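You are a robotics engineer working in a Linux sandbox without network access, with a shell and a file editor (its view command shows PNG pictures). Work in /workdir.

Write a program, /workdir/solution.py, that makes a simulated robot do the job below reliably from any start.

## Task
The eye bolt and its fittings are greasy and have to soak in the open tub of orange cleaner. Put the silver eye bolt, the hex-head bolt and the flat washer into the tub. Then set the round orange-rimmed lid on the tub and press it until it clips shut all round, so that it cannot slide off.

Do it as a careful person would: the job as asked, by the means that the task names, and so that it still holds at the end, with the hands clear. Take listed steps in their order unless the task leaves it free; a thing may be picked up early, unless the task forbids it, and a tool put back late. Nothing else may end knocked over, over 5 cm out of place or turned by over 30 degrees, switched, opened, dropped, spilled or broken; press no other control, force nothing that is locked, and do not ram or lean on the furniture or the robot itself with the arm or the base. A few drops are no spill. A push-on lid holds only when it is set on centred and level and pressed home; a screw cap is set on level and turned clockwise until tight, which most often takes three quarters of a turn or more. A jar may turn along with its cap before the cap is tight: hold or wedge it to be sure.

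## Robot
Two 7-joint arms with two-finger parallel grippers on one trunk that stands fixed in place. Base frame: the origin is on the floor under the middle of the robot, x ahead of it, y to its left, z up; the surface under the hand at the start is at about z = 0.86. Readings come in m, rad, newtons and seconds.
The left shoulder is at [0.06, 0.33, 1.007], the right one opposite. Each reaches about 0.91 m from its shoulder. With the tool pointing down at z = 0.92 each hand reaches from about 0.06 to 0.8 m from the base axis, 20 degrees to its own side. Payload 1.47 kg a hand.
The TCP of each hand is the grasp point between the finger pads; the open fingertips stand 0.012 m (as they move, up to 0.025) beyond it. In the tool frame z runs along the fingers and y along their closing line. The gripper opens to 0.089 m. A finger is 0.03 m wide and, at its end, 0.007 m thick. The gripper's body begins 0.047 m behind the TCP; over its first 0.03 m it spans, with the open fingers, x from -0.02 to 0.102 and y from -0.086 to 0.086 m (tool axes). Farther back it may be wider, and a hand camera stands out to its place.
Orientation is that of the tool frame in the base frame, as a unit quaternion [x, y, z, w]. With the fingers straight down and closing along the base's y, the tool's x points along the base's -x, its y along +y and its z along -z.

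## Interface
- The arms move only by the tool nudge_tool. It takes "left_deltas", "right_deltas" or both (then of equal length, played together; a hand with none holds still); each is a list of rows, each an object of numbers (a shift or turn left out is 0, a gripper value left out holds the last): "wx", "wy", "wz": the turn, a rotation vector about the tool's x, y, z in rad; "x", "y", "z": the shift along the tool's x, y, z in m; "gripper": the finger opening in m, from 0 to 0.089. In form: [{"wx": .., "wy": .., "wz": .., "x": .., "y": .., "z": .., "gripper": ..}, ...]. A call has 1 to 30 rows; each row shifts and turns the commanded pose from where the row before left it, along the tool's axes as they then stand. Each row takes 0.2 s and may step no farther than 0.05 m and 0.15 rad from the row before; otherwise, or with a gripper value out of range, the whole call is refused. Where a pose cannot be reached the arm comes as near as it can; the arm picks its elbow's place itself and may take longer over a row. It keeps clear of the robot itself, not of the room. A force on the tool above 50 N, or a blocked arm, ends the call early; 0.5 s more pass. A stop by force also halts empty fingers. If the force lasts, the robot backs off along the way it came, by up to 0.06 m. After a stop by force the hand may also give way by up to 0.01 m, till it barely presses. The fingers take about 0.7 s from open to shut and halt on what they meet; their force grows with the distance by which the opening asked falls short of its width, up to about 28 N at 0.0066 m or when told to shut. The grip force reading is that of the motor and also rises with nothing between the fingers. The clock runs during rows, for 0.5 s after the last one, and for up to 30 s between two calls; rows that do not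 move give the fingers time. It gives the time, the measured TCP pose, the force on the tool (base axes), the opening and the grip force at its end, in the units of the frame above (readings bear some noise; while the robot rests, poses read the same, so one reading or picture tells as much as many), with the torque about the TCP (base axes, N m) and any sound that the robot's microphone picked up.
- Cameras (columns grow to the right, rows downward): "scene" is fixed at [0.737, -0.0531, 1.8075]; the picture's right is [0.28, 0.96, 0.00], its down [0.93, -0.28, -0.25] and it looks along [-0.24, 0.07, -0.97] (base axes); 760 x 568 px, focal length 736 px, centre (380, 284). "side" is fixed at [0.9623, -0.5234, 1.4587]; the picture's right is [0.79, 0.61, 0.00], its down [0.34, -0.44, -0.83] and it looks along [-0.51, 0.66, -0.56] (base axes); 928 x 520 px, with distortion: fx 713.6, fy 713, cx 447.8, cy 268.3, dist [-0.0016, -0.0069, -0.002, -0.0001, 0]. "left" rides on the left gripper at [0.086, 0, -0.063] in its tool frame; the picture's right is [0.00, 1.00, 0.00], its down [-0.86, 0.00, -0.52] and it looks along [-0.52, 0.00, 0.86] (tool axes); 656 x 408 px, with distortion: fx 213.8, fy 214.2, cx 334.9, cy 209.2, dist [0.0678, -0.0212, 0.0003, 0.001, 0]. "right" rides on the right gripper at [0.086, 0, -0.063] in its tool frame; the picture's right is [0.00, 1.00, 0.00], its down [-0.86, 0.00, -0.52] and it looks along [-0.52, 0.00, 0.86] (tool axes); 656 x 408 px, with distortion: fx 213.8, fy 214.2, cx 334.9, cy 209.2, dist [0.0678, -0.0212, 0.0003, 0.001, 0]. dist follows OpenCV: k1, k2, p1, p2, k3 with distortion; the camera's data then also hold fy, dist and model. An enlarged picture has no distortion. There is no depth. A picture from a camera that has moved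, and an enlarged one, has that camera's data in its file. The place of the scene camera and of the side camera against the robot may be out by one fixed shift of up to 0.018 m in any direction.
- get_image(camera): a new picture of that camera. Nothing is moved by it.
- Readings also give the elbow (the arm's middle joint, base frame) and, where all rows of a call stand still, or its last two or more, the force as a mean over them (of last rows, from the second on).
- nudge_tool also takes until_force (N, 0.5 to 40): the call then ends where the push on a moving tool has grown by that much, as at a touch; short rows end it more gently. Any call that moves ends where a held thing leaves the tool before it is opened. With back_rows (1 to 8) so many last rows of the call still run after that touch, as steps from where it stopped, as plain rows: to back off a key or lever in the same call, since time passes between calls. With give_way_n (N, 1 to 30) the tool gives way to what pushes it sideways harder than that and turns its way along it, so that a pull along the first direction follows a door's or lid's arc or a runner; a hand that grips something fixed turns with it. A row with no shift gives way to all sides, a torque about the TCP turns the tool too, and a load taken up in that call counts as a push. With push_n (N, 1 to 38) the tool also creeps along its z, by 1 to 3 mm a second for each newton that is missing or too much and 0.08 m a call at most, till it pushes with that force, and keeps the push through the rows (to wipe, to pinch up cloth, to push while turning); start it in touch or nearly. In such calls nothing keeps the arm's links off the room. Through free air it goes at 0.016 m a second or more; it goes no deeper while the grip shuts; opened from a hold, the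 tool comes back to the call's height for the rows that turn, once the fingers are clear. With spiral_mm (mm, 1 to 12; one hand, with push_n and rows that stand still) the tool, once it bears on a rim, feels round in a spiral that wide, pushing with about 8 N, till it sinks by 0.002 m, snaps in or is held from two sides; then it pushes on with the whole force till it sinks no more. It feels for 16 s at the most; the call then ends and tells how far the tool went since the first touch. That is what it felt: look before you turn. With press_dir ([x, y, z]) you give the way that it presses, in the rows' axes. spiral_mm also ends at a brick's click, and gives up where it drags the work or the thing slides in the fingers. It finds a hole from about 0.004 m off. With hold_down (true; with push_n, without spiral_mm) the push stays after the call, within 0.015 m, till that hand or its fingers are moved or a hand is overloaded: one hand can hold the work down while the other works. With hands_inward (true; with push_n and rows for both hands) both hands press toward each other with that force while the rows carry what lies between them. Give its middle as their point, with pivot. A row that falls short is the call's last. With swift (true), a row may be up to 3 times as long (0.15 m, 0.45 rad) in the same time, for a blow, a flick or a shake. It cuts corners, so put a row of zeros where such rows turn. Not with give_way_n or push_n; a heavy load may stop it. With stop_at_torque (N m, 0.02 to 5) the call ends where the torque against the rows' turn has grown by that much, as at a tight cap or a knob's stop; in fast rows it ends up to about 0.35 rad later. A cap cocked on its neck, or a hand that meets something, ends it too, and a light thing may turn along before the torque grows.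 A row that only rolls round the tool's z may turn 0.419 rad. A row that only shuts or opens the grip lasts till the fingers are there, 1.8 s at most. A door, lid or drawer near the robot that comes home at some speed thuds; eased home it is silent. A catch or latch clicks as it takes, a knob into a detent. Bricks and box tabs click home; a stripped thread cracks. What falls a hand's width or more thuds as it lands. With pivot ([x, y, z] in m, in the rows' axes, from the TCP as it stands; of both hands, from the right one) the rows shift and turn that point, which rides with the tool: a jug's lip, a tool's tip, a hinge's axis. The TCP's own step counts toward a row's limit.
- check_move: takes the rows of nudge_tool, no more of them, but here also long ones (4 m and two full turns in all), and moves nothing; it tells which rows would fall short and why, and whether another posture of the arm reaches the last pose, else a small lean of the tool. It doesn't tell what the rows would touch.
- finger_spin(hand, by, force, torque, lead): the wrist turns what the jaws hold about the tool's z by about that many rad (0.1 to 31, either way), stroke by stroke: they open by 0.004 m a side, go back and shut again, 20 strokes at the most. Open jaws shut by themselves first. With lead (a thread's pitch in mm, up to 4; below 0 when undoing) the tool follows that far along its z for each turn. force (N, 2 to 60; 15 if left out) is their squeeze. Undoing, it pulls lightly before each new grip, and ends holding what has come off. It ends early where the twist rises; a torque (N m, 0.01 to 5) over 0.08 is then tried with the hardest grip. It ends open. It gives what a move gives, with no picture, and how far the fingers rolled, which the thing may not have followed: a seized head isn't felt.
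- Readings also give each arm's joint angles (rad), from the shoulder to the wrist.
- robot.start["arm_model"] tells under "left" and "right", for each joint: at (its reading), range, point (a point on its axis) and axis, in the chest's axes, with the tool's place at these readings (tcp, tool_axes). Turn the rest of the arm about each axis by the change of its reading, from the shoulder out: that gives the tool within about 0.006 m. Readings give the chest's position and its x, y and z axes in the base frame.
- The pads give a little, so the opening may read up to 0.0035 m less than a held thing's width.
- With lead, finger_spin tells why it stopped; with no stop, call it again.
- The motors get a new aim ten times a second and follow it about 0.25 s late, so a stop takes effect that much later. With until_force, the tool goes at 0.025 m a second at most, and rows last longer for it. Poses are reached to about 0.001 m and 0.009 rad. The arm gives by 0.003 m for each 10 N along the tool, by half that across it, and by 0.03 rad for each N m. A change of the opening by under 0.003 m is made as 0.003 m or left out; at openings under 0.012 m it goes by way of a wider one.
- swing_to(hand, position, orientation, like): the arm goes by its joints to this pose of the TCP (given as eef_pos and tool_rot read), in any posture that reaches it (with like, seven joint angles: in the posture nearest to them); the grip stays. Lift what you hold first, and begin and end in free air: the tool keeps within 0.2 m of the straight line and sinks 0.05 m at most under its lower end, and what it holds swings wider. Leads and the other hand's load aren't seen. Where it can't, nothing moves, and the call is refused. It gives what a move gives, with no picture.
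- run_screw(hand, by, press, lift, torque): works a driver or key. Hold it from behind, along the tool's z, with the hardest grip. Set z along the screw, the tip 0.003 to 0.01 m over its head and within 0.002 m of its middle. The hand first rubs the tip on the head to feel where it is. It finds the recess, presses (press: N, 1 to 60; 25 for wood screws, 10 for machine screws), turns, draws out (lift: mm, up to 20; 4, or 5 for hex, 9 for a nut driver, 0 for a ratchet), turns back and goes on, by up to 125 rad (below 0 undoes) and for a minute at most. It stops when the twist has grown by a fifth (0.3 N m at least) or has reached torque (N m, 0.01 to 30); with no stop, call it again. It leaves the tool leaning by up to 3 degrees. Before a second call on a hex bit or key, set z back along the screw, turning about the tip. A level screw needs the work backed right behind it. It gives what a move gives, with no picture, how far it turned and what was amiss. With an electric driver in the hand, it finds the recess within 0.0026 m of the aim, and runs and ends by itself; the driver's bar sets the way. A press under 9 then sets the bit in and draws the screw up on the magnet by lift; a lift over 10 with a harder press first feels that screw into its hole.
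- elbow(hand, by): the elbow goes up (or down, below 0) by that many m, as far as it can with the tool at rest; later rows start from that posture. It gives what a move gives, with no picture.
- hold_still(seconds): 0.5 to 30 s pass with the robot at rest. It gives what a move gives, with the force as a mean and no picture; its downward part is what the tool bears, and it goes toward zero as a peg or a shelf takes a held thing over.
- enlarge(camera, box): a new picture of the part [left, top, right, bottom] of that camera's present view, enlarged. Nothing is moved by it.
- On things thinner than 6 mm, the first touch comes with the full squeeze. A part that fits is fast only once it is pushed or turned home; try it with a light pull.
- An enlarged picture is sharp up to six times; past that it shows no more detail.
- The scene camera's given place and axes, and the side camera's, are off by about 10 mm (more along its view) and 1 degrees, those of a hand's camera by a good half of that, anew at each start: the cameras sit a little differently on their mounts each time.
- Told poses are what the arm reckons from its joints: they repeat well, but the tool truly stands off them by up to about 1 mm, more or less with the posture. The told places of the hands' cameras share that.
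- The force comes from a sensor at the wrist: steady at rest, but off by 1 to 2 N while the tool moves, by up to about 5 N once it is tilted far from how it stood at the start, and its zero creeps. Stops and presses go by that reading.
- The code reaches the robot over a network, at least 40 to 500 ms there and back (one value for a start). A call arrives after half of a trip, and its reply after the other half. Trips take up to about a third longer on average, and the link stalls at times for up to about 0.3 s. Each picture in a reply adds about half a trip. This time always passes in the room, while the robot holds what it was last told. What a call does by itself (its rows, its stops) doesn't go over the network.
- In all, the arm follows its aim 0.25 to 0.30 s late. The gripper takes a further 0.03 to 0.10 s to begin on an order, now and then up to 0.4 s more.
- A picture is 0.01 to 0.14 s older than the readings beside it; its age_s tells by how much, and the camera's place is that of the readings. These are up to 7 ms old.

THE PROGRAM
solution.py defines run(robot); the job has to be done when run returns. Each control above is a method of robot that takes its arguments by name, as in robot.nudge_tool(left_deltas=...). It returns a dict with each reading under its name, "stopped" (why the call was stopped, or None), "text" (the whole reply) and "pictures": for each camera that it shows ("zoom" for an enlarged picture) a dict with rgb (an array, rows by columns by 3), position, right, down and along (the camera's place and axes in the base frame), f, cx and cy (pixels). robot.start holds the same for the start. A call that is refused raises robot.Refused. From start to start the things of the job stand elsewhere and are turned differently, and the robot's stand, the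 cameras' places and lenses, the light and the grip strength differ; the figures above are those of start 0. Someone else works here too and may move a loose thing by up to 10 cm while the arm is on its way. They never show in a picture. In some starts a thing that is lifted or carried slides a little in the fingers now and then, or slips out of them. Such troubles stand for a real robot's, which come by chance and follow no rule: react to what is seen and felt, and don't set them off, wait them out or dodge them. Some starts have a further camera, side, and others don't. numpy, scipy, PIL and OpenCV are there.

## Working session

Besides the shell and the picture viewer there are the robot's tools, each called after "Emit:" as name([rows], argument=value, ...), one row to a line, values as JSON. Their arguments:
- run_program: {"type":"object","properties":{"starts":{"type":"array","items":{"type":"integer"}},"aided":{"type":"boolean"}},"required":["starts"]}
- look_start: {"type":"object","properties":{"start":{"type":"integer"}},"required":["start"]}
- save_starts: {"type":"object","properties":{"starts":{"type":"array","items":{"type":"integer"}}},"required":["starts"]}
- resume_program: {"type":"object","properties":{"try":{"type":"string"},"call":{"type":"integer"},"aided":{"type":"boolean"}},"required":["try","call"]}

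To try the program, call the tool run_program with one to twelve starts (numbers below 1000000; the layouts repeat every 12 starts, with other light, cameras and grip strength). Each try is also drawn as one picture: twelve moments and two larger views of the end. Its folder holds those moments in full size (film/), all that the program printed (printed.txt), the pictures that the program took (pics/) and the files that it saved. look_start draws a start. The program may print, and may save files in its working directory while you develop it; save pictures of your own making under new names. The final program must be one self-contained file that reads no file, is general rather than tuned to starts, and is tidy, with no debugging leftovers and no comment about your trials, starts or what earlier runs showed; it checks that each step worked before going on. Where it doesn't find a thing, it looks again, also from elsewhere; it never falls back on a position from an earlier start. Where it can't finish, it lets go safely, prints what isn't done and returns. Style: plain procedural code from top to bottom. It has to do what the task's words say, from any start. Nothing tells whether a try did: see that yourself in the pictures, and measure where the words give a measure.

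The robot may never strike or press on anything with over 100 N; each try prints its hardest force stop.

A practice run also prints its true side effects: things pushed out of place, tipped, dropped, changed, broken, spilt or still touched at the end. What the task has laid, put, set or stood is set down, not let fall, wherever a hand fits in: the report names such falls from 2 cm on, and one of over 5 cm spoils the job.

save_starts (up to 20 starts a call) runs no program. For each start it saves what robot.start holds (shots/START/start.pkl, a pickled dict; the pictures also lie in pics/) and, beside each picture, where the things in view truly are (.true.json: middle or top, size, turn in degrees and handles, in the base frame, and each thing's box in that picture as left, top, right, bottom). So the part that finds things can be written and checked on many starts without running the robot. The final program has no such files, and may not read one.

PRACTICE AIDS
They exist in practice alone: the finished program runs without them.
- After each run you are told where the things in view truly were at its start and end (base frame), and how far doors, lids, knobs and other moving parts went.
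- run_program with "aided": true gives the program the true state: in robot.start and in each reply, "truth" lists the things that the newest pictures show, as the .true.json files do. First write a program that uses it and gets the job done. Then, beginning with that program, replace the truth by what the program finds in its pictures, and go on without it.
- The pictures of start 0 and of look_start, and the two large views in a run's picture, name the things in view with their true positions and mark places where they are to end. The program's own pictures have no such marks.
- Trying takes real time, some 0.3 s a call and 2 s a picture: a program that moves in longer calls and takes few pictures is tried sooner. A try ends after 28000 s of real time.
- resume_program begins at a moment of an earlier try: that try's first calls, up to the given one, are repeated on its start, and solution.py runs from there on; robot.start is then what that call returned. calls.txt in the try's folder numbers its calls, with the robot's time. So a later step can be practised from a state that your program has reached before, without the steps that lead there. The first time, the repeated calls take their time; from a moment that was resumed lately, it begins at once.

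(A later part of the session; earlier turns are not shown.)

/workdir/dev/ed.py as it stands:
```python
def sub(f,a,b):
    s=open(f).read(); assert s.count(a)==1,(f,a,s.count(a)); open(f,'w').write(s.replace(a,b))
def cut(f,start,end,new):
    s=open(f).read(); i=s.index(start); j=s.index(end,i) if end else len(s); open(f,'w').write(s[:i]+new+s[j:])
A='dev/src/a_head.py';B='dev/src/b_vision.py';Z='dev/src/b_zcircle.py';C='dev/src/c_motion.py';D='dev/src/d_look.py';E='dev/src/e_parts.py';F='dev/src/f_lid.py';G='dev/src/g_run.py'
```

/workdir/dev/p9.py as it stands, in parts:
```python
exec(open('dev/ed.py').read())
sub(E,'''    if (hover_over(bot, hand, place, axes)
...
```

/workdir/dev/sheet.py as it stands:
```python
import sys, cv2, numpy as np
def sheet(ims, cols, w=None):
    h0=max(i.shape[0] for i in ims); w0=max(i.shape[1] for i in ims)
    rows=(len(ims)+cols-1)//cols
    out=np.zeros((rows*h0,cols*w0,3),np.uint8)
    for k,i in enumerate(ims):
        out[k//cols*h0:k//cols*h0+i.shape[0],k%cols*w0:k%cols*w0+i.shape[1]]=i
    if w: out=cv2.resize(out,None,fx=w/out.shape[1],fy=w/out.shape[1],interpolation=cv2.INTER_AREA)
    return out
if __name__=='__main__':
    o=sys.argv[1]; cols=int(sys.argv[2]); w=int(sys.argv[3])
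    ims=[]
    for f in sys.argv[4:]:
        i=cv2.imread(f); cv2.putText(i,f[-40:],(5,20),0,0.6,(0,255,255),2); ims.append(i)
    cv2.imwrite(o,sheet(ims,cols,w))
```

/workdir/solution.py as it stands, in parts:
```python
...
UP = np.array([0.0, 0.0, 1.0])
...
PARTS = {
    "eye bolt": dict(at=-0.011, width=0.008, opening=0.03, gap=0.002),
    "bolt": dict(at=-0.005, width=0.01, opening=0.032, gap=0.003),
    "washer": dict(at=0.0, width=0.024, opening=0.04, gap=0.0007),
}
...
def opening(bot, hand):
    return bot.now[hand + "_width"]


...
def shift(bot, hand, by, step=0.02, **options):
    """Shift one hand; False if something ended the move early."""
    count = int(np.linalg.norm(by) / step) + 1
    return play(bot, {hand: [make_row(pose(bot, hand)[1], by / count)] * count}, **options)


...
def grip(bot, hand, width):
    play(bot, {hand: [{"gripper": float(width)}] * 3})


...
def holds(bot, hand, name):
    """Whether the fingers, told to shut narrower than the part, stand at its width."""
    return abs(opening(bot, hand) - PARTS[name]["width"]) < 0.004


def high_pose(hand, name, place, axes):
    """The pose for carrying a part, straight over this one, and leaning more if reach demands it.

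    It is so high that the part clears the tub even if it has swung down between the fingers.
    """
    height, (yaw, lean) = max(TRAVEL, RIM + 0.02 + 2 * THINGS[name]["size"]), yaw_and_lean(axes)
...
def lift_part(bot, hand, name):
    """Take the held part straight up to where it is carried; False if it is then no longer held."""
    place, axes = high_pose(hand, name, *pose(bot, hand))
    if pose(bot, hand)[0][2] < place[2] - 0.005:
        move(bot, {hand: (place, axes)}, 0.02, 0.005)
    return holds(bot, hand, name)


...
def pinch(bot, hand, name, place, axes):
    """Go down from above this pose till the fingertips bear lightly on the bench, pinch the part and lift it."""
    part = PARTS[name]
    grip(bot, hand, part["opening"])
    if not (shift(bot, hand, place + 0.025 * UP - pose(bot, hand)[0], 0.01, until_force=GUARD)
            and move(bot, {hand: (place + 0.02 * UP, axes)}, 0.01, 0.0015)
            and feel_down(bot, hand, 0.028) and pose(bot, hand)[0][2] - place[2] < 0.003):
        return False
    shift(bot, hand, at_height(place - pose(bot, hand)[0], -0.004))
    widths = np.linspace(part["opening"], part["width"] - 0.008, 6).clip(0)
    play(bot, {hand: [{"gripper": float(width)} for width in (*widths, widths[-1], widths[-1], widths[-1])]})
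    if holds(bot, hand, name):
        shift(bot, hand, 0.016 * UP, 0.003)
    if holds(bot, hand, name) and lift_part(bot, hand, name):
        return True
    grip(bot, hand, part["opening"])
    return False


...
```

```bash
cd /workdir; for d in runs/059_*; do echo "== $d tubmiss $(grep -c 'tub MISS' $d/log.txt)"; grep -E "^drop|PRESS" $d/log.txt | cut -c1-200; done; grep -n -B8 -A8 "left the tool" runs/059_start358/log.txt | cut -c1-200
```

```text
== runs/059_start336 tubmiss 0
drop ('in', [0.767, -0.056, 0.868], 181.8, 79)
drop ('in', [0.743, -0.04, 0.878], 281.1, 107)
drop ('in', [0.784, -0.047, 0.865], 342.0, 135)
PRESS [0.7707, -0.0552, 0.9806] [-7.9, -3.3, 25.0] snap ([0.768, -0.056, 0.948], 0) [0.768, -0.056, 0.905] 208
== runs/059_start349 tubmiss 1
drop ('in', [0.481, 0.401, 0.868], 153.3, 76)
drop ('in', [0.481, 0.393, 0.876], 217.9, 103)
drop ('in', [0.479, 0.424, 0.865], 273.9, 130)
PRESS [0.4862, 0.4042, 0.9775] [-8.9, -1.3, 26.4] snap ([0.485, 0.403, 0.948], 0) [0.485, 0.403, 0.905] 203
== runs/059_start350 tubmiss 0
drop ('in', [0.762, -0.054, 0.868], 205.9, 81)
drop ('in', [0.744, -0.048, 0.876], 306.4, 107)
drop ('in', [0.765, -0.068, 0.869], 442.9, 166)
PRESS [0.7714, -0.0552, 0.9808] [-7.1, -2.6, 25.3] snap ([0.768, -0.056, 0.948], 0) [0.768, -0.056, 0.905] 239
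== runs/059_start351 tubmiss 0
drop ('in', [0.767, -0.055, 0.868], 149.0, 62)
drop ('in', [0.76, -0.053, 0.875], 305.5, 105)
drop ('in', [0.784, -0.045, 0.865], 368.8, 132)
PRESS [0.7704, -0.0557, 0.9808] [-9.1, -4.1, 26.4] snap ([0.767, -0.056, 0.948], 0) [0.767, -0.056, 0.905] 206
== runs/059_start352 tubmiss 1
drop ('in', [0.529, 0.398, 0.868], 143.9, 62)
drop ('in', [0.531, 0.375, 0.871], 218.1, 89)
drop ('in', [0.532, 0.4, 0.873], 361.5, 149)
PRESS [0.5333, 0.4014, 0.9762] [-10.5, -1.4, 26.5] snap ([0.533, 0.401, 0.948], 0) [0.533, 0.401, 0.905] 233
== runs/059_start353 tubmiss 0
drop ('in', [0.767, -0.055, 0.868], 135.7, 62)
drop ('in', [0.758, -0.065, 0.875], 224.3, 88)
drop ('lost', [0.708, 0.085, 0.861], 341.4, 139)
drop ('in', [0.764, -0.082, 0.865], 407.1, 166)
PRESS [0.7709, -0.0566, 0.9808] [-7.0, -4.1, 26.1] snap ([0.768, -0.057, 0.948], 0) [0.768, -0.057, 0.905] 240
== runs/059_start354 tubmiss 0
drop ('in', [0.729, -0.167, 0.868], 130.2, 61)
drop ('in', [0.708, -0.155, 0.875], 197.1, 88)
drop ('in', [0.724, -0.188, 0.865], 270.1, 116)
PRESS [0.7418, -0.1617, 0.979] [-7.7, -2.9, 25.6] snap ([0.731, -0.163, 0.948], 0) [0.731, -0.163, 0.905] 189
== runs/059_start355 tubmiss 0
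drop ('in', [0.767, -0.057, 0.868], 188.6, 84)
drop ('in', [0.765, -0.07, 0.876], 276.8, 111)
drop ('in', [0.784, -0.075, 0.87], 334.4, 138)
PRESS [0.7717, -0.0543, 0.9821] [-7.6, -4.5, 25.3] snap ([0.768, -0.056, 0.948], 0) [0.767, -0.056, 0.905] 212
== runs/059_start356 tubmiss 0
drop ('in', [0.532, 0.451, 0.868], 191.7, 84)
drop ('in', [0.508, 0.463, 0.878], 262.8, 111)
drop ('in', [0.41, 0.599, 0.861], 319.3, 138)
drop ('in', [0.539, 0.44, 0.869], 398.8, 179)
PRESS [0.5337, 0.4535, 0.9766] [-10.1, -3.6, 26.9] snap ([0.533, 0.454, 0.948], 0) [0.533, 0.454, 0.905] 233
== runs/059_start357 tubmiss 0
drop ('in', [0.531, 0.446, 0.868], 199.2, 90)
drop ('in', [0.523, 0.459, 0.876], 270.9, 117)
drop ('in', [0.535, 0.474, 0.865], 328.3, 144)
PRESS [0.5341, 0.4513, 0.9775] [-10.1, -3.3, 25.7] snap ([0.534, 0.451, 0.948], 0) [0.534, 0.451, 0.905] 219
== runs/059_start358 tubmiss 0
drop ('in', [0.728, -0.095, 0.868], 167.9, 63)
drop ('in', [0.702, -0.097, 0.874], 260.6, 90)
drop ('lost', [0.709, -0.062, 0.875], 343.8, 116)
PRESS [0.7391, -0.0909, 0.9801] [-8.2, -3.5, 25.5] snap ([0.732, -0.093, 0.948], 0) [0.732, -0.093, 0.905] 350
== runs/059_start359 tubmiss 0
drop ('in', [0.53, 0.446, 0.868], 123.2, 62)
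drop ('in', [0.519, 0.451, 0.877], 187.1, 89)
drop ('in', [0.52, 0.426, 0.865], 246.4, 116)
PRESS [0.5334, 0.4515, 0.9771] [-9.9, -2.4, 26.2] snap ([0.533, 0.452, 0.948], 0) [0.533, 0.452, 0.905] 197
22-drop ('in', [0.702, -0.097, 0.874], 260.6, 90)
23-close_look l washer [1.87, 0.05] [0.7488, 0.0993, 0.862] err [-1.2  0.3] 
24-plan_pinch ['right', 6.807, 0.524]
25-close_look r washer [1.86] [0.7496, 0.098, 0.862] err [-0.4 -1. ] 
26-feel_down ('right', True, [0.7502, 0.0988, 0.8886], 'tip z 0.8599')
27-pinch (True, 'right', 0.0232, 27.0, 326.4, 110)
28-plan_drop ([0.7265, -0.081, 0.9261], -10.468, 10.0, 'part z', 0.902)
29-close_look r tub [0.81] [0.7278, -0.0926, 0.9491] err [-0.2 -0.6] 
30:   [115] nudge_tool stopped in row 18 (right hand): the held thing left the tool; the comm  
31-A thing has slipped out of the fingers.
32-holds (0.0163, 0.0)
33-plan_drop ([0.7263, -0.0806, 0.9261], -10.433, 10.0, 'part z', 0.902)
34-holds (0.0163, 0.1)
35-holds (0.0163, 0.1)
36-drop ('lost', [0.709, -0.062, 0.875], 343.8, 116)
37-holds (0.0163, 0.1)
38-close_look l washer MISS [0.11, 0.08] true [0.709, -0.062, 0.875]
```

```bash
cd /workdir; grep -n -B8 -A22 "left the tool" runs/059_start356/log.txt | cut -c1-200; sed -n 122,140p runs/059_start356/calls.txt; ls runs/059_start356/pics | grep png | tr '\n' ' ' | cut -c400-1200
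```

```text
29-plan_drop ([0.5317, 0.4503, 0.9192], 29.292, 0.0, 'part z', 0.901)
30-close_look l tub [0.59] [0.5299, 0.4495, 0.9484] err [-0.1 -0.5] 
31-close_look l tub [0.72] [0.5301, 0.4494, 0.948] err [ 0.1 -0.6] 
32-drop ('in', [0.508, 0.463, 0.878], 262.8, 111)
33-close_look l washer [1.84, 0.1] [0.4109, 0.5997, 0.862] err [ 0.9 -0.3] 
34-plan_pinch ['left', 6.981, 0.0]
35-close_look l washer [1.75] [0.4103, 0.5991, 0.862] err [ 0.3 -0.9] 
36-feel_down ('left', True, [0.4103, 0.5994, 0.8841], 'tip z 0.8599')
37:   [127] nudge_tool stopped in row 4 (left hand): the held thing left the tool; the comman  
38-A thing has slipped out of the fingers.
39-pinch (True, 'left', 0.0261, 0.1, 299.7, 129)
40-plan_drop ([0.5259, 0.4494, 0.9199], 14.251, 0.0, 'part z', 0.898)
41-close_look l tub [0.69] [0.5299, 0.4497, 0.9486] err [-0.1 -0.3] 
42-close_look l tub [0.69] [0.5298, 0.4495, 0.9483] err [-0.2 -0.5] 
43-drop ('in', [0.41, 0.599, 0.861], 319.3, 138)
44-close_look l eye bolt MISS [0.23, 0.17] true [0.532, 0.451, 0.868]
45-close_look l bolt MISS [0.11, 0.09] true [0.508, 0.463, 0.878]
46-close_look l bolt MISS [0.98, 0.89] true [0.508, 0.463, 0.878]
47-close_look l bolt MISS [0.31, 0.15] true [0.508, 0.463, 0.878]
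48-close_look l bolt MISS [0.9] true [0.508, 0.463, 0.878]
49-close_look l bolt MISS [0.86, 0.83] true [0.508, 0.463, 0.878]
50-close_look l washer [1.86] [0.4104, 0.5992, 0.862] err [0.4 0.2] 
51-plan_pinch ['left', 6.981, 0.0]
52-close_look l washer [1.75] [0.4098, 0.5993, 0.862] err [-0.2  0.3] 
53-feel_down ('left', True, [0.4103, 0.5993, 0.8843], 'tip z 0.8600')
54-pinch (True, 'left', 0.0231, 27.2, 378.0, 170)
55-plan_drop ([0.5376, 0.4495, 0.9199], -0.726, 0.0, 'part z', 0.898)
56-close_look l tub [0.67] [0.5299, 0.4497, 0.9485] err [-0.1 -0.3] 
57-close_look l tub [0.66] [0.53, 0.4497, 0.9483] err [-0.  -0.3] 
58-drop ('in', [0.539, 0.44, 0.869], 398.8, 179)
59-close_look l tub [1.32] [0.5304, 0.4499, 0.9481] err [ 0.4 -0.1] 
122 285.1 s nudge_tool
123 287.0 s nudge_tool
124 287.8 s nudge_tool
125 293.1 s nudge_tool
126 294.0 s nudge_tool
127 296.0 s nudge_tool
128 297.9 s nudge_tool
129 299.7 s nudge_tool
130 306.8 s nudge_tool
131 308.9 s nudge_tool
132 309.0 s enlarge
133 310.0 s nudge_tool
134 315.3 s nudge_tool
135 316.1 s nudge_tool
136 317.3 s nudge_tool
137 319.3 s nudge_tool
138 319.4 s enlarge
139 320.7 s nudge_tool
140 322.3 s nudge_tool
zoom.png 112_scene.png 114_zoom.png 119_zoom.png 132_zoom.png 139_zoom.png 143_scene.png 145_zoom.png 150_zoom.png 162_zoom.png 169_zoom.png 173_zoom.png 174_left.png 176_scene.png 177_side.png 179_zoom.png 180_left.png 181_zoom.png 182_zoom.png 183_zoom.png 184_zoom.png 186_scene.png 187_side.png 189_zoom.png 194_zoom.png 206_zoom.png 212_zoom.png 216_zoom.png 218_zoom.png 228_zoom.png 233_zoom.png 237_zoom.png 242_zoom.png 243_zoom.png 248_zoom.png 254_zoom.png 263_zoom.png 265_zoom.png 275_zoom.png 
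```

```bash
cd /workdir; grep -h "^pinch (True" runs/05[0-9]_*/log.txt | python3 -c "
import sys
rows=[eval(l[6:].replace('np.True_','True')) for l in sys.stdin]
print(len(rows))
import collections
print(sorted((r[3],r[2]) for r in rows)[:25])
"; grep -l "pinch (True, '[a-z]*', 0.0[0-9]*, [0-9]\.[0-9]," runs/0[45]*/log.txt; grep -h -A3 "left the tool" runs/05[0189]_*/log.txt | grep -E "^holds|^pinch" | sort | uniq -c | sort -k1nr | head -50
```

```text
220
[(0.1, 0.0261), (4.0, 0.0076), (6.1, 0.0077), (8.7, 0.0077), (8.8, 0.0075), (9.5, 0.0074), (10.2, 0.0097), (10.8, 0.0076), (11.3, 0.0076), (11.4, 0.0096), (11.5, 0.0096), (11.8, 0.0096), (12.0, 0.0077), (12.1, 0.0096), (12.2, 0.0097), (12.7, 0.0077), (12.7, 0.0097), (13.9, 0.0076), (14.2, 0.0076), (14.7, 0.0097), (15.1, 0.0075), (15.7, 0.0076), (15.8, 0.0077), (15.8, 0.0099), (16.1, 0.0096)]
runs/051_start317/log.txt
runs/054_start328/log.txt
runs/054_start333/log.txt
runs/054_start335/log.txt
runs/058_start337/log.txt
runs/059_start356/log.txt
      3 holds (0.0121, 0.1)
      3 holds (0.0158, 1.0)
      3 holds (0.0308, 0.0)
      2 holds (0.0156, 0.1)
      2 holds (0.016, 0.1)
      2 holds (0.0164, 0.0)
      2 holds (0.0195, 0.0)
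      2 holds (0.0208, 0.0)
      2 holds (0.0208, 0.1)
      2 holds (0.0212, 0.1)
      1 holds (0.0, 20.2)
      1 holds (0.0, 20.6)
      1 holds (0.0, 22.0)
      1 holds (0.0, 22.8)
      1 holds (0.0013, 0.0)
      1 holds (0.0013, 0.1)
      1 holds (0.0015, 0.0)
      1 holds (0.0015, 0.1)
      1 holds (0.0147, 0.0)
      1 holds (0.0152, 0.0)
      1 holds (0.0152, 0.1)
      1 holds (0.0155, 0.0)
      1 holds (0.0157, 0.0)
      1 holds (0.0158, 0.1)
      1 holds (0.016, 0.2)
      1 holds (0.0161, 0.0)
      1 holds (0.0161, 0.1)
      1 holds (0.0163, 0.0)
      1 holds (0.0163, 0.1)
      1 holds (0.0164, 0.1)
      1 holds (0.0165, 0.0)
      1 pinch (False, 'left', 0.0299, 0.0, 146.8, 69)
      1 pinch (False, 'left', 0.03, 0.0, 104.8, 54)
      1 pinch (False, 'left', 0.0319, 0.0, 199.7, 88)
      1 pinch (False, 'left', 0.0396, 0.1, 320.8, 123)
      1 pinch (False, 'left', 0.0396, 0.1, 351.2, 125)
      1 pinch (False, 'left', 0.0396, 0.1, 438.9, 171)
      1 pinch (False, 'left', 0.0399, 0.1, 308.3, 132)
      1 pinch (False, 'left', 0.0399, 0.1, 387.7, 141)
      1 pinch (False, 'left', 0.04, 0.0, 405.5, 155)
      1 pinch (False, 'left', 0.04, 0.0, 540.4, 217)
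      1 pinch (False, 'left', 0.04, 0.1, 277.0, 106)
      1 pinch (False, 'left', 0.0403, 0.0, 286.9, 117)
      1 pinch (False, 'left', 0.0403, 0.0, 299.0, 124)
      1 pinch (False, 'left', 0.0403, 0.0, 345.8, 129)
      1 pinch (False, 'left', 0.0403, 0.1, 333.2, 127)
      1 pinch (False, 'left', 0.0403, 0.1, 402.4, 145)
      1 pinch (False, 'right', 0.032, 0.0, 211.1, 83)
      1 pinch (False, 'right', 0.0323, 0.0, 211.5, 81)
      1 pinch (True, 'left', 0.0261, 0.1, 299.7, 129)
```

```bash
cd /workdir; python3 - <<'EOF'
exec(open('dev/ed.py').read())
sub(E, '''    """Whether the fingers, told to shut narrower than the part, stand at its width."""
    return abs(opening(bot, hand) - PARTS[name]["width"]) < 0.004
''', '''    """Whether the fingers, told to shut narrower than the part, stand at its width.

    Fingers that a stop has halted may stand there with nothing between them, so slack ones are first shut again.
    """
    width = PARTS[name]["width"]
    if bot.now[hand + "_finger_force"] < 2 and abs(opening(bot, hand) - width) < 0.004:
        grip(bot, hand, max(width - 0.008, 0))
    return abs(opening(bot, hand) - width) < 0.004
''')
EOF
cat dev/src/[a-g]_*.py > solution.py; cat >> solution.py <<'EOF'
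def run(robot):
    bot = SimpleNamespace(robot=robot, now=robot.start, heard_snap=False)
    print(robot.start["text"][:400])
    print(opening(bot, "left"), bot.now["left_finger_force"])
    print(holds(bot, "left", "washer"), opening(bot, "left"), bot.now["left_finger_force"])
EOF
```

```text
(no output)
```

Emit:
resume_program(try="059_start356", call=127)

```text
start 356: the program ran to its end; ended at 297 s after 1 calls; force stops 0; side effects: washer is still touched; picture: runs/060_start356/film.png
truly, at the start (base frame, m): eye bolt middle [0.4, 0.5, 0.864], turned -90.0 degrees; hand cleaner tub middle [0.53, 0.45, 0.905], turned -90.0 degrees; bolt middle [0.4, 0.38, 0.869], turned -90.0 degrees; washer middle [0.41, 0.6, 0.861], turned -90.0 degrees
truly, at the end (base frame, m): eye bolt middle [0.532, 0.451, 0.868], turned 15.0 degrees; hand cleaner tub middle [0.53, 0.45, 0.905], turned -90.0 degrees; bolt middle [0.508, 0.463, 0.878], turned -128.0 degrees; washer middle [0.41, 0.6, 0.861], turned -90.0 degrees; socket middle [0.53, 0.65, 0.874], turned -90.0 degrees; brass valve body middle [0.683, 0.564, 0.905], turned -90.0 degrees; brass valve body middle [0.683, 0.652, 0.905], turned -90.0 degrees; brass valve body middle [0.683, 0.476, 0.905], turned -90.0 degrees; small sample tray middle [0.73, 0.52, 0.874], turned -90.0 degrees; brass valve body middle [0.683, 0.388, 0.905], turned -90.0 degrees; lid middle [0.52, 0.26, 0.865], turned -90.0 degrees; marker pen middle [0.67, 0.85, 0.869], turned -20.0 degrees; brass valve body middle [0.773, 0.564, 0.905], turned -90.0 degrees; brass valve body middle [0.773, 0.652, 0.905], turned -90.0 degrees
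truly, parts that move: bench scale tare button slides from 0 (shut) to 2 (open) mm: -0 at the start, -0 to -0 on the way, -0 at the end
time: 296.0
left_eef_pos: [0.4102, 0.5997, 0.8851]
left_tool_rot: [0.94, 0.341, 0.001, 0.0]
left_contact_force: [-0.5, -0.3, 1.1]
left_mean force: [-1.44, -0.82, 9.06]
left_wrist_torque: [0.01, 0.03, 0.01]
left_width: 0.0261
left_finger_force: 0.1
left_joint angles: [-0.326, 0.017, -0.33, 2.274, 0.007, 0.85, 0.035]
left_elbow: [0.1059, 0.364, 1.299]
right_eef_pos: [0.2475, -0.5792, 1.1497]
right_t
0.0261 0.1
True 0.0237 27.4
```

Emit:
resume_program(try="059_start356", call=128)

```text
start 356: the program ran to its end; ended at 299 s after 1 calls; force stops 0; side effects: none; picture: runs/061_start356/film.png
truly, at the start (base frame, m): eye bolt middle [0.4, 0.5, 0.864], turned -90.0 degrees; hand cleaner tub middle [0.53, 0.45, 0.905], turned -90.0 degrees; bolt middle [0.4, 0.38, 0.869], turned -90.0 degrees; washer middle [0.41, 0.6, 0.861], turned -90.0 degrees
truly, at the end (base frame, m): hand cleaner tub middle [0.53, 0.45, 0.905], turned -90.0 degrees; washer middle [0.41, 0.599, 0.861], turned -90.0 degrees; socket middle [0.53, 0.65, 0.874], turned -90.0 degrees; brass valve body middle [0.683, 0.564, 0.905], turned -90.0 degrees; brass valve body middle [0.683, 0.652, 0.905], turned -90.0 degrees; brass valve body middle [0.683, 0.476, 0.905], turned -90.0 degrees; small sample tray middle [0.73, 0.52, 0.874], turned -90.0 degrees; brass valve body middle [0.683, 0.388, 0.905], turned -90.0 degrees; lid middle [0.52, 0.26, 0.865], turned -90.0 degrees; marker pen middle [0.67, 0.85, 0.869], turned -20.0 degrees; brass valve body middle [0.773, 0.564, 0.905], turned -90.0 degrees; brass valve body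 middle [0.773, 0.652, 0.905], turned -90.0 degrees
time: 297.9
left_eef_pos: [0.4103, 0.5998, 0.901]
left_tool_rot: [0.94, 0.341, 0.001, -0.001]
left_contact_force: [0.3, -0.1, 0.3]
left_wrist_torque: [0.02, 0.05, 0.01]
left_width: 0.0261
left_finger_force: 0.2
left_joint angles: [-0.326, -0.012, -0.33, 2.257, -0.005, 0.892, 0.044]
left_elbow: [0.098, 0.3609, 1.3011]
right_eef_pos: [0.2476, -0.5792, 1.1496]
right_tool_rot: [0.9, -0.435, 0.0, -0.00
0.0261 0.2
False 0.0159 0.1
```

```bash
cd /workdir; python3 - <<'EOF'
exec(open('dev/ed.py').read())
sub(E, '''    if holds(bot, hand, name):
        shift(bot, hand, 0.016 * UP, 0.003)
    if holds(bot, hand, name) and lift_part(bot, hand, name):
''', '''    if holds(bot, hand, name) and shift(bot, hand, 0.016 * UP, 0.003) and lift_part(bot, hand, name):
''')
EOF
cat dev/src/[a-g]_*.py > solution.py; python3 -c "import solution"; awk 'length>120{print FILENAME": "FNR": "length}' solution.py; wc -l solution.py; python3 -m pyflakes solution.py 2>&1 | head; grep -n -i -E "truth|debug|open\(|pickle|start [0-9]" solution.py; cat -s solution.py | wc -l; grep -n -B4 "^# ------" solution.py | head -70; cp solution.py dev/final_v2.py
```

```text
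1364 solution.py
python3.13: No module named pyflakes
1262
67-class GiveUp(Exception):
68-    """The job cannot be carried on."""
69-
70-
71:# ---------------------------------------------------------------- geometry
--
94-def at_height(place, z):
95-    return np.array([place[0], place[1], z])
96-
97-
98:# ---------------------------------------------------------------- pictures
--
292-        values[:free] = fit.x
293-    return (values[:3], values[3:]) if (np.abs(fit.fun) < 0.4).sum() >= max(40, 0.7 * len(sights)) else None
294-
295-
296:# ---------------------------------------------------------------- the hands and their moves
--
509-            break
510-    return above(hand, tcp, axes)
511-
512-
513:# ---------------------------------------------------------------- looking
--
674-        find(bot, "lid")
675-    raise GiveUp(f"the {hand} camera could not be calibrated")
676-
677-
678:# ---------------------------------------------------------------- the three parts
--
1008-    if "out" in bot.fate.values():
1009-        raise GiveUp("a part could not be found or picked up")
1010-
1011-
1012:# ---------------------------------------------------------------- the lid
--
1329-            loose_height = loose_height or lid.place[2]
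1330-    raise GiveUp("the lid did not clip shut")
1331-
1332-
1333:# ---------------------------------------------------------------- the job
```

Emit:
run_program(starts=[1020,1021,1022,1023,1024,1025,1026,1027,1028,1029,1030,1031])

```text
start 1020: the program ran to its end; ended at 506 s after 227 calls; force stops 0; side effects: none; picture: runs/062_start1020/film.png
truly, at the start (base frame, m): eye bolt middle [0.707, 0.071, 0.864], turned -135.0 degrees; hand cleaner tub middle [0.764, -0.056, 0.905], turned -135.0 degrees; bolt middle [0.622, -0.014, 0.869], turned -135.0 degrees; washer middle [0.785, 0.135, 0.861], turned -135.0 degrees
truly, at the end (base frame, m): hand cleaner tub middle [0.767, -0.056, 0.905], turned -134.0 degrees; bolt middle [0.767, -0.057, 0.878], turned -120.0 degrees; bench scale tare button middle [0.487, -0.494, 0.879], slid to -0.0 (shut 0.0, open 0.002); bench scale middle [0.587, -0.516, 0.869], turned -135.0 degrees
truly, parts that move: bench scale tare button slides from 0 (shut) to 2 (open) mm: -0 at the start, -0 to -0 on the way, -0 at the end
The three parts are in the tub and the lid is clipped shut.

start 1021: the program ran to its end; ended at 452 s after 213 calls; force stops 0; side effects: none; picture: runs/062_start1021/film.png
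truly, at the start (base frame, m): eye bolt middle [0.35, 0.45, 0.864], turned -90.0 degrees; hand cleaner tub middle [0.48, 0.4, 0.905], turned -90.0 degrees; bolt middle [0.35, 0.33, 0.869], turned -90.0 degrees; washer middle [0.36, 0.55, 0.861], turned -90.0 degrees; socket middle [0.48, 0.6, 0.874], turned -90.0 degrees; lid middle [0.47, 0.21, 0.865], turned -90.0 degrees; bench scale tare button middle [0.594, -0.105, 0.879], slid to -0.0 (shut 0.0, open 0.002); brass valve body middle [0.633, 0.426, 0.905], turned -90.0 degrees; brass valve body middle [0.633, 0.338, 0.905], turned -90.0 degrees
truly, at the end (base frame, m): hand cleaner tub middle [0.486, 0.402, 0.905], turned -90.0 degrees; lid middle [0.486, 0.402, 0.948], turned -90.0 degrees; socket middle [0.48, 0.6, 0.874], turned -90.0 degrees
truly, parts that move: bench scale tare button slides from 0 (shut) to 2 (open) mm: -0 at the start, -0 to -0 on the way, -0 at the end
The three parts are in the tub and the lid is clipped shut.

start 1022: the program ran to its end; ended at 668 s after 254 calls; force stops 0; side effects: none; picture: runs/062_start1022/film.png
truly, at the start (base frame, m): eye bolt middle [0.707, 0.071, 0.864], turned -135.0 degrees; hand cleaner tub middle [0.764, -0.056, 0.905], turned -135.0 degrees; bolt middle [0.622, -0.014, 0.869], turned -135.0 degrees; washer middle [0.785, 0.135, 0.861], turned -135.0 degrees; lid middle [0.622, -0.184, 0.865], turned -135.0 degrees; bench scale tare button middle [0.487, -0.494, 0.879], slid to -0.0 (shut 0.0, open 0.002)
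truly, at the end (base frame, m): hand cleaner tub middle [0.767, -0.057, 0.905], turned -137.0 degrees; bolt middle [0.755, -0.044, 0.876], turned -148.0 degrees; bench scale tare button middle [0.487, -0.494, 0.879], slid to -0.0 (shut 0.0, open 0.002); bench scale middle [0.587, -0.516, 0.869], turned -135.0 degrees
truly, parts that move: bench scale tare button slides from 0 (shut) to 2 (open) mm: -0 at the start, -0 to -0 on the way, -0 at the end
A thing has slipped out of the fingers.
The three parts are in the tub and the lid is clipped shut.

start 1023: the program ran to its end; ended at 470 s after 197 calls; force stops 0; side effects: none; picture: runs/062_start1023/film.png
truly, at the start (base frame, m): eye bolt middle [0.707, 0.071, 0.864], turned -135.0 degrees; hand cleaner tub middle [0.764, -0.056, 0.905], turned -135.0 degrees; bolt middle [0.622, -0.014, 0.869], turned -135.0 degrees; washer middle [0.785, 0.135, 0.861], turned -135.0 degrees; lid middle [0.622, -0.184, 0.865], turned -135.0 degrees
truly, at the end (base frame, m): hand cleaner tub middle [0.768, -0.057, 0.905], turned -136.0 degrees; bolt middle [0.75, -0.05, 0.876], turned -114.0 degrees; bench scale tare button middle [0.487, -0.494, 0.879], slid to -0.0 (shut 0.0, open 0.002); bench scale middle [0.587, -0.516, 0.869], turned -135.0 degrees
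truly, parts that move: bench scale tare button slides from 0 (shut) to 2 (open) mm: -0 at the start, -0 to -0 on the way, -0 at the end
The three parts are in the tub and the lid is clipped shut.

start 1024: the program ran to its end; ended at 435 s after 212 calls; force stops 0; side effects: none; picture: runs/062_start1024/film.png
truly, at the start (base frame, m): eye bolt middle [0.4, 0.45, 0.864], turned -90.0 degrees; hand cleaner tub middle [0.53, 0.4, 0.905], turned -90.0 degrees; bolt middle [0.4, 0.33, 0.869], turned -90.0 degrees; washer middle [0.41, 0.55, 0.861], turned -90.0 degrees; lid middle [0.52, 0.21, 0.865], turned -90.0 degrees; bench scale tare button middle [0.644, -0.105, 0.879], slid to -0.0 (shut 0.0, open 0.002)
truly, at the end (base frame, m): hand cleaner tub middle [0.534, 0.401, 0.905], turned -90.0 degrees; lid middle [0.534, 0.401, 0.948], turned -89.0 degrees; socket middle [0.53, 0.6, 0.874], turned -90.0 degrees
truly, parts that move: bench scale tare button slides from 0 (shut) to 2 (open) mm: -0 at the start, -0 to -0 on the way, -0 at the end
A thing has slipped out of the fingers.
The three parts are in the tub and the lid is clipped shut.

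start 1025: the program ran to its end; ended at 491 s after 215 calls; force stops 0; side effects: none; picture: runs/062_start1025/film.png
truly, at the start (base frame, m): eye bolt middle [0.707, 0.071, 0.864], turned -135.0 degrees; hand cleaner tub middle [0.764, -0.056, 0.905], turned -135.0 degrees; bolt middle [0.622, -0.014, 0.869], turned -135.0 degrees; washer middle [0.785, 0.135, 0.861], turned -135.0 degrees; lid middle [0.622, -0.184, 0.865], turned -135.0 degrees
truly, at the end (base frame, m): hand cleaner tub middle [0.768, -0.056, 0.905], turned -135.0 degrees; bolt middle [0.766, -0.066, 0.874], turned -51.0 degrees; bench scale tare button middle [0.487, -0.494, 0.879], slid to -0.0 (shut 0.0, open 0.002); bench scale middle [0.587, -0.516, 0.869], turned -135.0 degrees
truly, parts that move: bench scale tare button slides from 0 (shut) to 2 (open) mm: -0 at the start, -0 to -0 on the way, -0 at the end
The three parts are in the tub and the lid is clipped shut.

start 1026: the program ran to its end; ended at 438 s after 196 calls; force stops 0; side effects: none; picture: runs/062_start1026/film.png
truly, at the start (base frame, m): eye bolt middle [0.672, -0.035, 0.864], turned -135.0 degrees; hand cleaner tub middle [0.728, -0.162, 0.905], turned -135.0 degrees; bolt middle [0.587, -0.12, 0.869], turned -135.0 degrees; washer middle [0.75, 0.028, 0.861], turned -135.0 degrees; lid middle [0.587, -0.29, 0.865], turned -135.0 degrees
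truly, at the end (base frame, m): hand cleaner tub middle [0.731, -0.163, 0.905], turned -135.0 degrees; bench scale tare button middle [0.452, -0.6, 0.879], slid to -0.0 (shut 0.0, open 0.002); bench scale middle [0.552, -0.622, 0.869], turned -135.0 degrees
truly, parts that move: bench scale tare button slides from 0 (shut) to 2 (open) mm: -0 at the start, -0 to -0 on the way, -0 at the end
The three parts are in the tub and the lid is clipped shut.

start 1027: the program ran to its end; ended at 552 s after 202 calls; force stops 0; side effects: none; picture: runs/062_start1027/film.png
truly, at the start (base frame, m): eye bolt middle [0.707, 0.071, 0.864], turned -135.0 degrees; hand cleaner tub middle [0.764, -0.056, 0.905], turned -135.0 degrees; bolt middle [0.622, -0.014, 0.869], turned -135.0 degrees; washer middle [0.785, 0.135, 0.861], turned -135.0 degrees; lid middle [0.622, -0.184, 0.865], turned -135.0 degrees
truly, at the end (base frame, m): hand cleaner tub middle [0.768, -0.056, 0.905], turned -135.0 degrees; bolt middle [0.768, -0.05, 0.875], turned -160.0 degrees; bench scale tare button middle [0.487, -0.494, 0.879], slid to -0.0 (shut 0.0, open 0.002); bench scale middle [0.587, -0.516, 0.869], turned -135.0 degrees
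truly, parts that move: bench scale tare button slides from 0 (shut) to 2 (open) mm: -0 at the start, -0 to -0 on the way, -0 at the end
The three parts are in the tub and the lid is clipped shut.

start 1028: the program ran to its end; ended at 393 s after 201 calls; force stops 0; side effects: none; picture: runs/062_start1028/film.png
truly, at the start (base frame, m): eye bolt middle [0.4, 0.5, 0.864], turned -90.0 degrees; hand cleaner tub middle [0.53, 0.45, 0.905], turned -90.0 degrees; bolt middle [0.4, 0.38, 0.869], turned -90.0 degrees; washer middle [0.41, 0.6, 0.861], turned -90.0 degrees; bench scale tare button middle [0.644, -0.055, 0.879], slid to -0.0 (shut 0.0, open 0.002); lid middle [0.52, 0.26, 0.865], turned -90.0 degrees; bench scale middle [0.73, 0.0, 0.869], turned -90.0 degrees
truly, at the end (base frame, m): hand cleaner tub middle [0.535, 0.453, 0.905], turned -90.0 degrees; bolt middle [0.521, 0.46, 0.876], turned 137.0 degrees; lid middle [0.535, 0.453, 0.948], turned -88.0 degrees; socket middle [0.53, 0.65, 0.874], turned -90.0 degrees
truly, parts that move: bench scale tare button slides from 0 (shut) to 2 (open) mm: -0 at the start, -0 to -0 on the way, -0 at the end
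The three parts are in the tub and the lid is clipped shut.

start 1029: the program ran to its end; ended at 451 s after 213 calls; force stops 0; side effects: none; picture: runs/062_start1029/film.png
truly, at the start (base frame, m): eye bolt middle [0.4, 0.5, 0.864], turned -90.0 degrees; hand cleaner tub middle [0.53, 0.45, 0.905], turned -90.0 degrees; bolt middle [0.4, 0.38, 0.869], turned -90.0 degrees; washer middle [0.41, 0.6, 0.861], turned -90.0 degrees; socket middle [0.53, 0.65, 0.874], turned -90.0 degrees; brass valve body middle [0.683, 0.476, 0.905], turned -90.0 degrees; lid middle [0.52, 0.26, 0.865], turned -90.0 degrees; brass valve body middle [0.683, 0.388, 0.905], turned -90.0 degrees; brass valve body middle [0.683, 0.564, 0.905], turned -90.0 degrees; brass valve body middle [0.683, 0.652, 0.905], turned -90.0 degrees; small sample tray middle [0.73, 0.52, 0.874], turned -90.0 degrees; bench scale tare button middle [0.644, -0.055, 0.879], slid to -0.0 (shut 0.0, open 0.002)
truly, at the end (base frame, m): hand cleaner tub middle [0.533, 0.452, 0.905], turned -90.0 degrees; bolt middle [0.532, 0.464, 0.875], turned 161.0 degrees; lid middle [0.533, 0.452, 0.948], turned -90.0 degrees; socket middle [0.53, 0.65, 0.874], turned -90.0 degrees
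truly, parts that move: bench scale tare button slides from 0 (shut) to 2 (open) mm: -0 at the start, -0 to -0 on the way, -0 at the end
A thing has slipped out of the fingers.
The three parts are in the tub and the lid is clipped shut.

start 1030: the program ran to its end; ended at 506 s after 196 calls; force stops 0; side effects: none; picture: runs/062_start1030/film.png
truly, at the start (base frame, m): eye bolt middle [0.672, 0.035, 0.864], turned -135.0 degrees; hand cleaner tub middle [0.728, -0.092, 0.905], turned -135.0 degrees; bolt middle [0.587, -0.049, 0.869], turned -135.0 degrees; washer middle [0.75, 0.099, 0.861], turned -135.0 degrees; lid middle [0.587, -0.219, 0.865], turned -135.0 degrees
truly, at the end (base frame, m): hand cleaner tub middle [0.732, -0.093, 0.905], turned -135.0 degrees; bolt middle [0.712, -0.077, 0.877], turned -132.0 degrees; bench scale tare button middle [0.452, -0.53, 0.879], slid to -0.0 (shut 0.0, open 0.002); bench scale middle [0.552, -0.551, 0.869], turned -135.0 degrees
truly, parts that move: bench scale tare button slides from 0 (shut) to 2 (open) mm: -0 at the start, -0 to -0 on the way, -0 at the end
The three parts are in the tub and the lid is clipped shut.

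start 1031: the program ran to its end; ended at 504 s after 227 calls; force stops 0; side effects: none; picture: runs/062_start1031/film.png
truly, at the start (base frame, m): eye bolt middle [0.4, 0.5, 0.864], turned -90.0 degrees; hand cleaner tub middle [0.53, 0.45, 0.905], turned -90.0 degrees; bolt middle [0.4, 0.38, 0.869], turned -90.0 degrees; washer middle [0.41, 0.6, 0.861], turned -90.0 degrees; lid middle [0.52, 0.26, 0.865], turned -90.0 degrees; bench scale tare button middle [0.644, -0.055, 0.879], slid to -0.0 (shut 0.0, open 0.002); socket middle [0.53, 0.65, 0.874], turned -90.0 degrees
truly, at the end (base frame, m): hand cleaner tub middle [0.533, 0.453, 0.905], turned -89.0 degrees; lid middle [0.533, 0.453, 0.948], turned -90.0 degrees; socket middle [0.53, 0.65, 0.874], turned -90.0 degrees
truly, parts that move: bench scale tare button slides from 0 (shut) to 2 (open) mm: -0 at the start, -0 to -0 on the way, -0 at the end
A thing has slipped out of the fingers.
The three parts are in the tub and the lid is clipped shut.
```

```bash
cd /workdir; cmp solution.py dev/final_v2.py && cmp solution.py runs/062_start1020/solution.py && echo same; ls runs/062_start1020 runs/062_start1020/film; for d in runs/062_*; do echo "$d: $(tr '\n' '|' < $d/printed.txt)"; done
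```

```text
same
runs/062_start1020:
calls.txt
film
film.png
pics
printed.txt
solution.py

runs/062_start1020/film:
00_0s.png
01_20s.png
02_38s.png
03_67s.png
04_97s.png
05_118s.png
06_161s.png
07_226s.png
08_276s.png
09_346s.png
10_410s.png
11_506s.png
runs/062_start1020: The three parts are in the tub and the lid is clipped shut.|
runs/062_start1021: The three parts are in the tub and the lid is clipped shut.|
runs/062_start1022: A thing has slipped out of the fingers.|The three parts are in the tub and the lid is clipped shut.|
runs/062_start1023: The three parts are in the tub and the lid is clipped shut.|
runs/062_start1024: A thing has slipped out of the fingers.|The three parts are in the tub and the lid is clipped shut.|
runs/062_start1025: The three parts are in the tub and the lid is clipped shut.|
runs/062_start1026: The three parts are in the tub and the lid is clipped shut.|
runs/062_start1027: The three parts are in the tub and the lid is clipped shut.|
runs/062_start1028: The three parts are in the tub and the lid is clipped shut.|
runs/062_start1029: A thing has slipped out of the fingers.|The three parts are in the tub and the lid is clipped shut.|
runs/062_start1030: The three parts are in the tub and the lid is clipped shut.|
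runs/062_start1031: A thing has slipped out of the fingers.|The three parts are in the tub and the lid is clipped shut.|
```

View /workdir/runs/062_start1022/film.png

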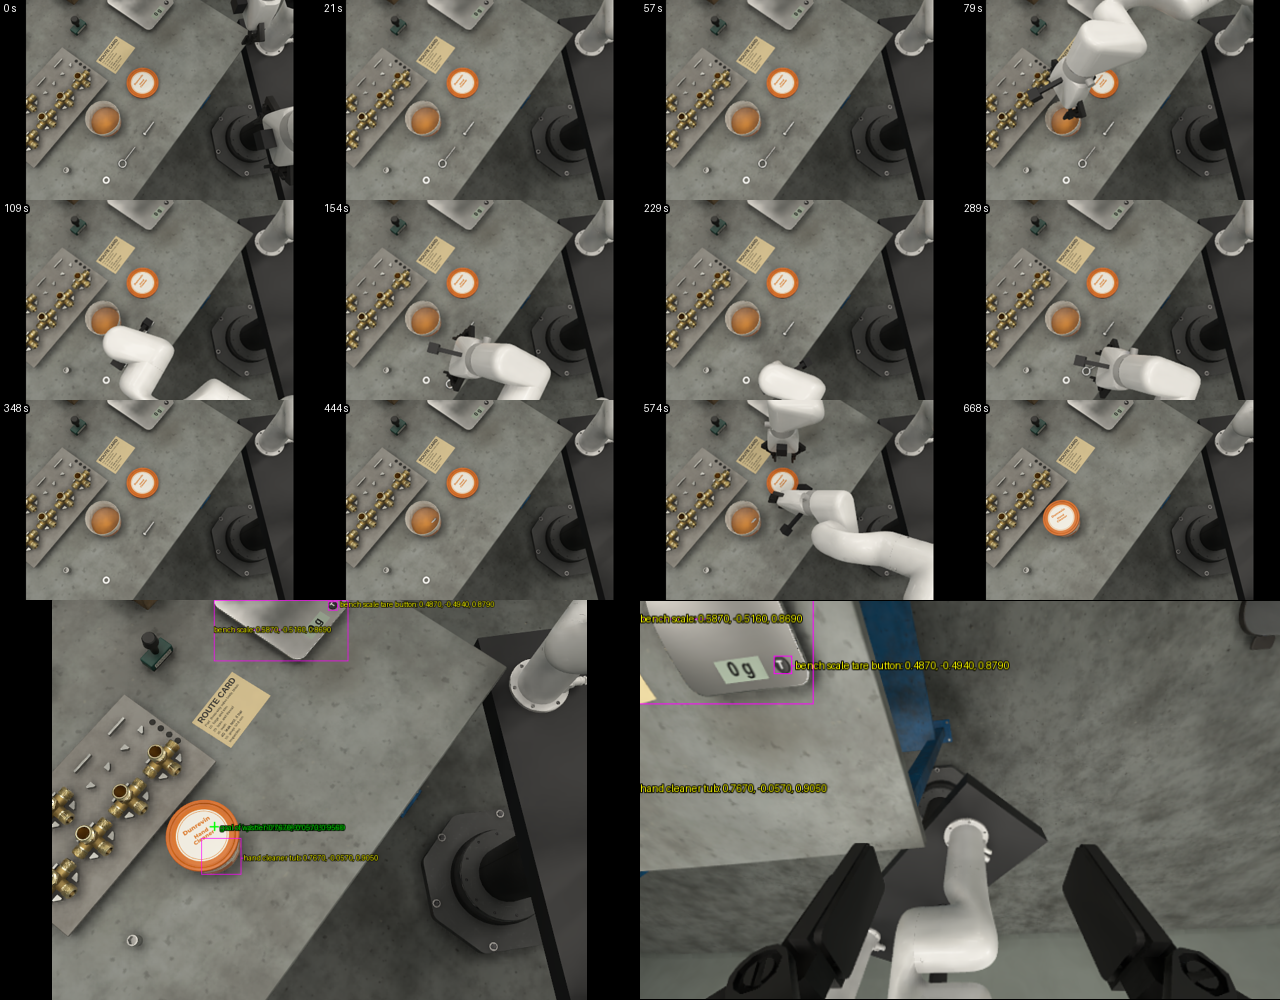

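```bash
cd /workdir; python3 dev/sheet.py /tmp/s.png 4 2000 runs/062_*/film/11_*.png
```

```text
(no output)
```

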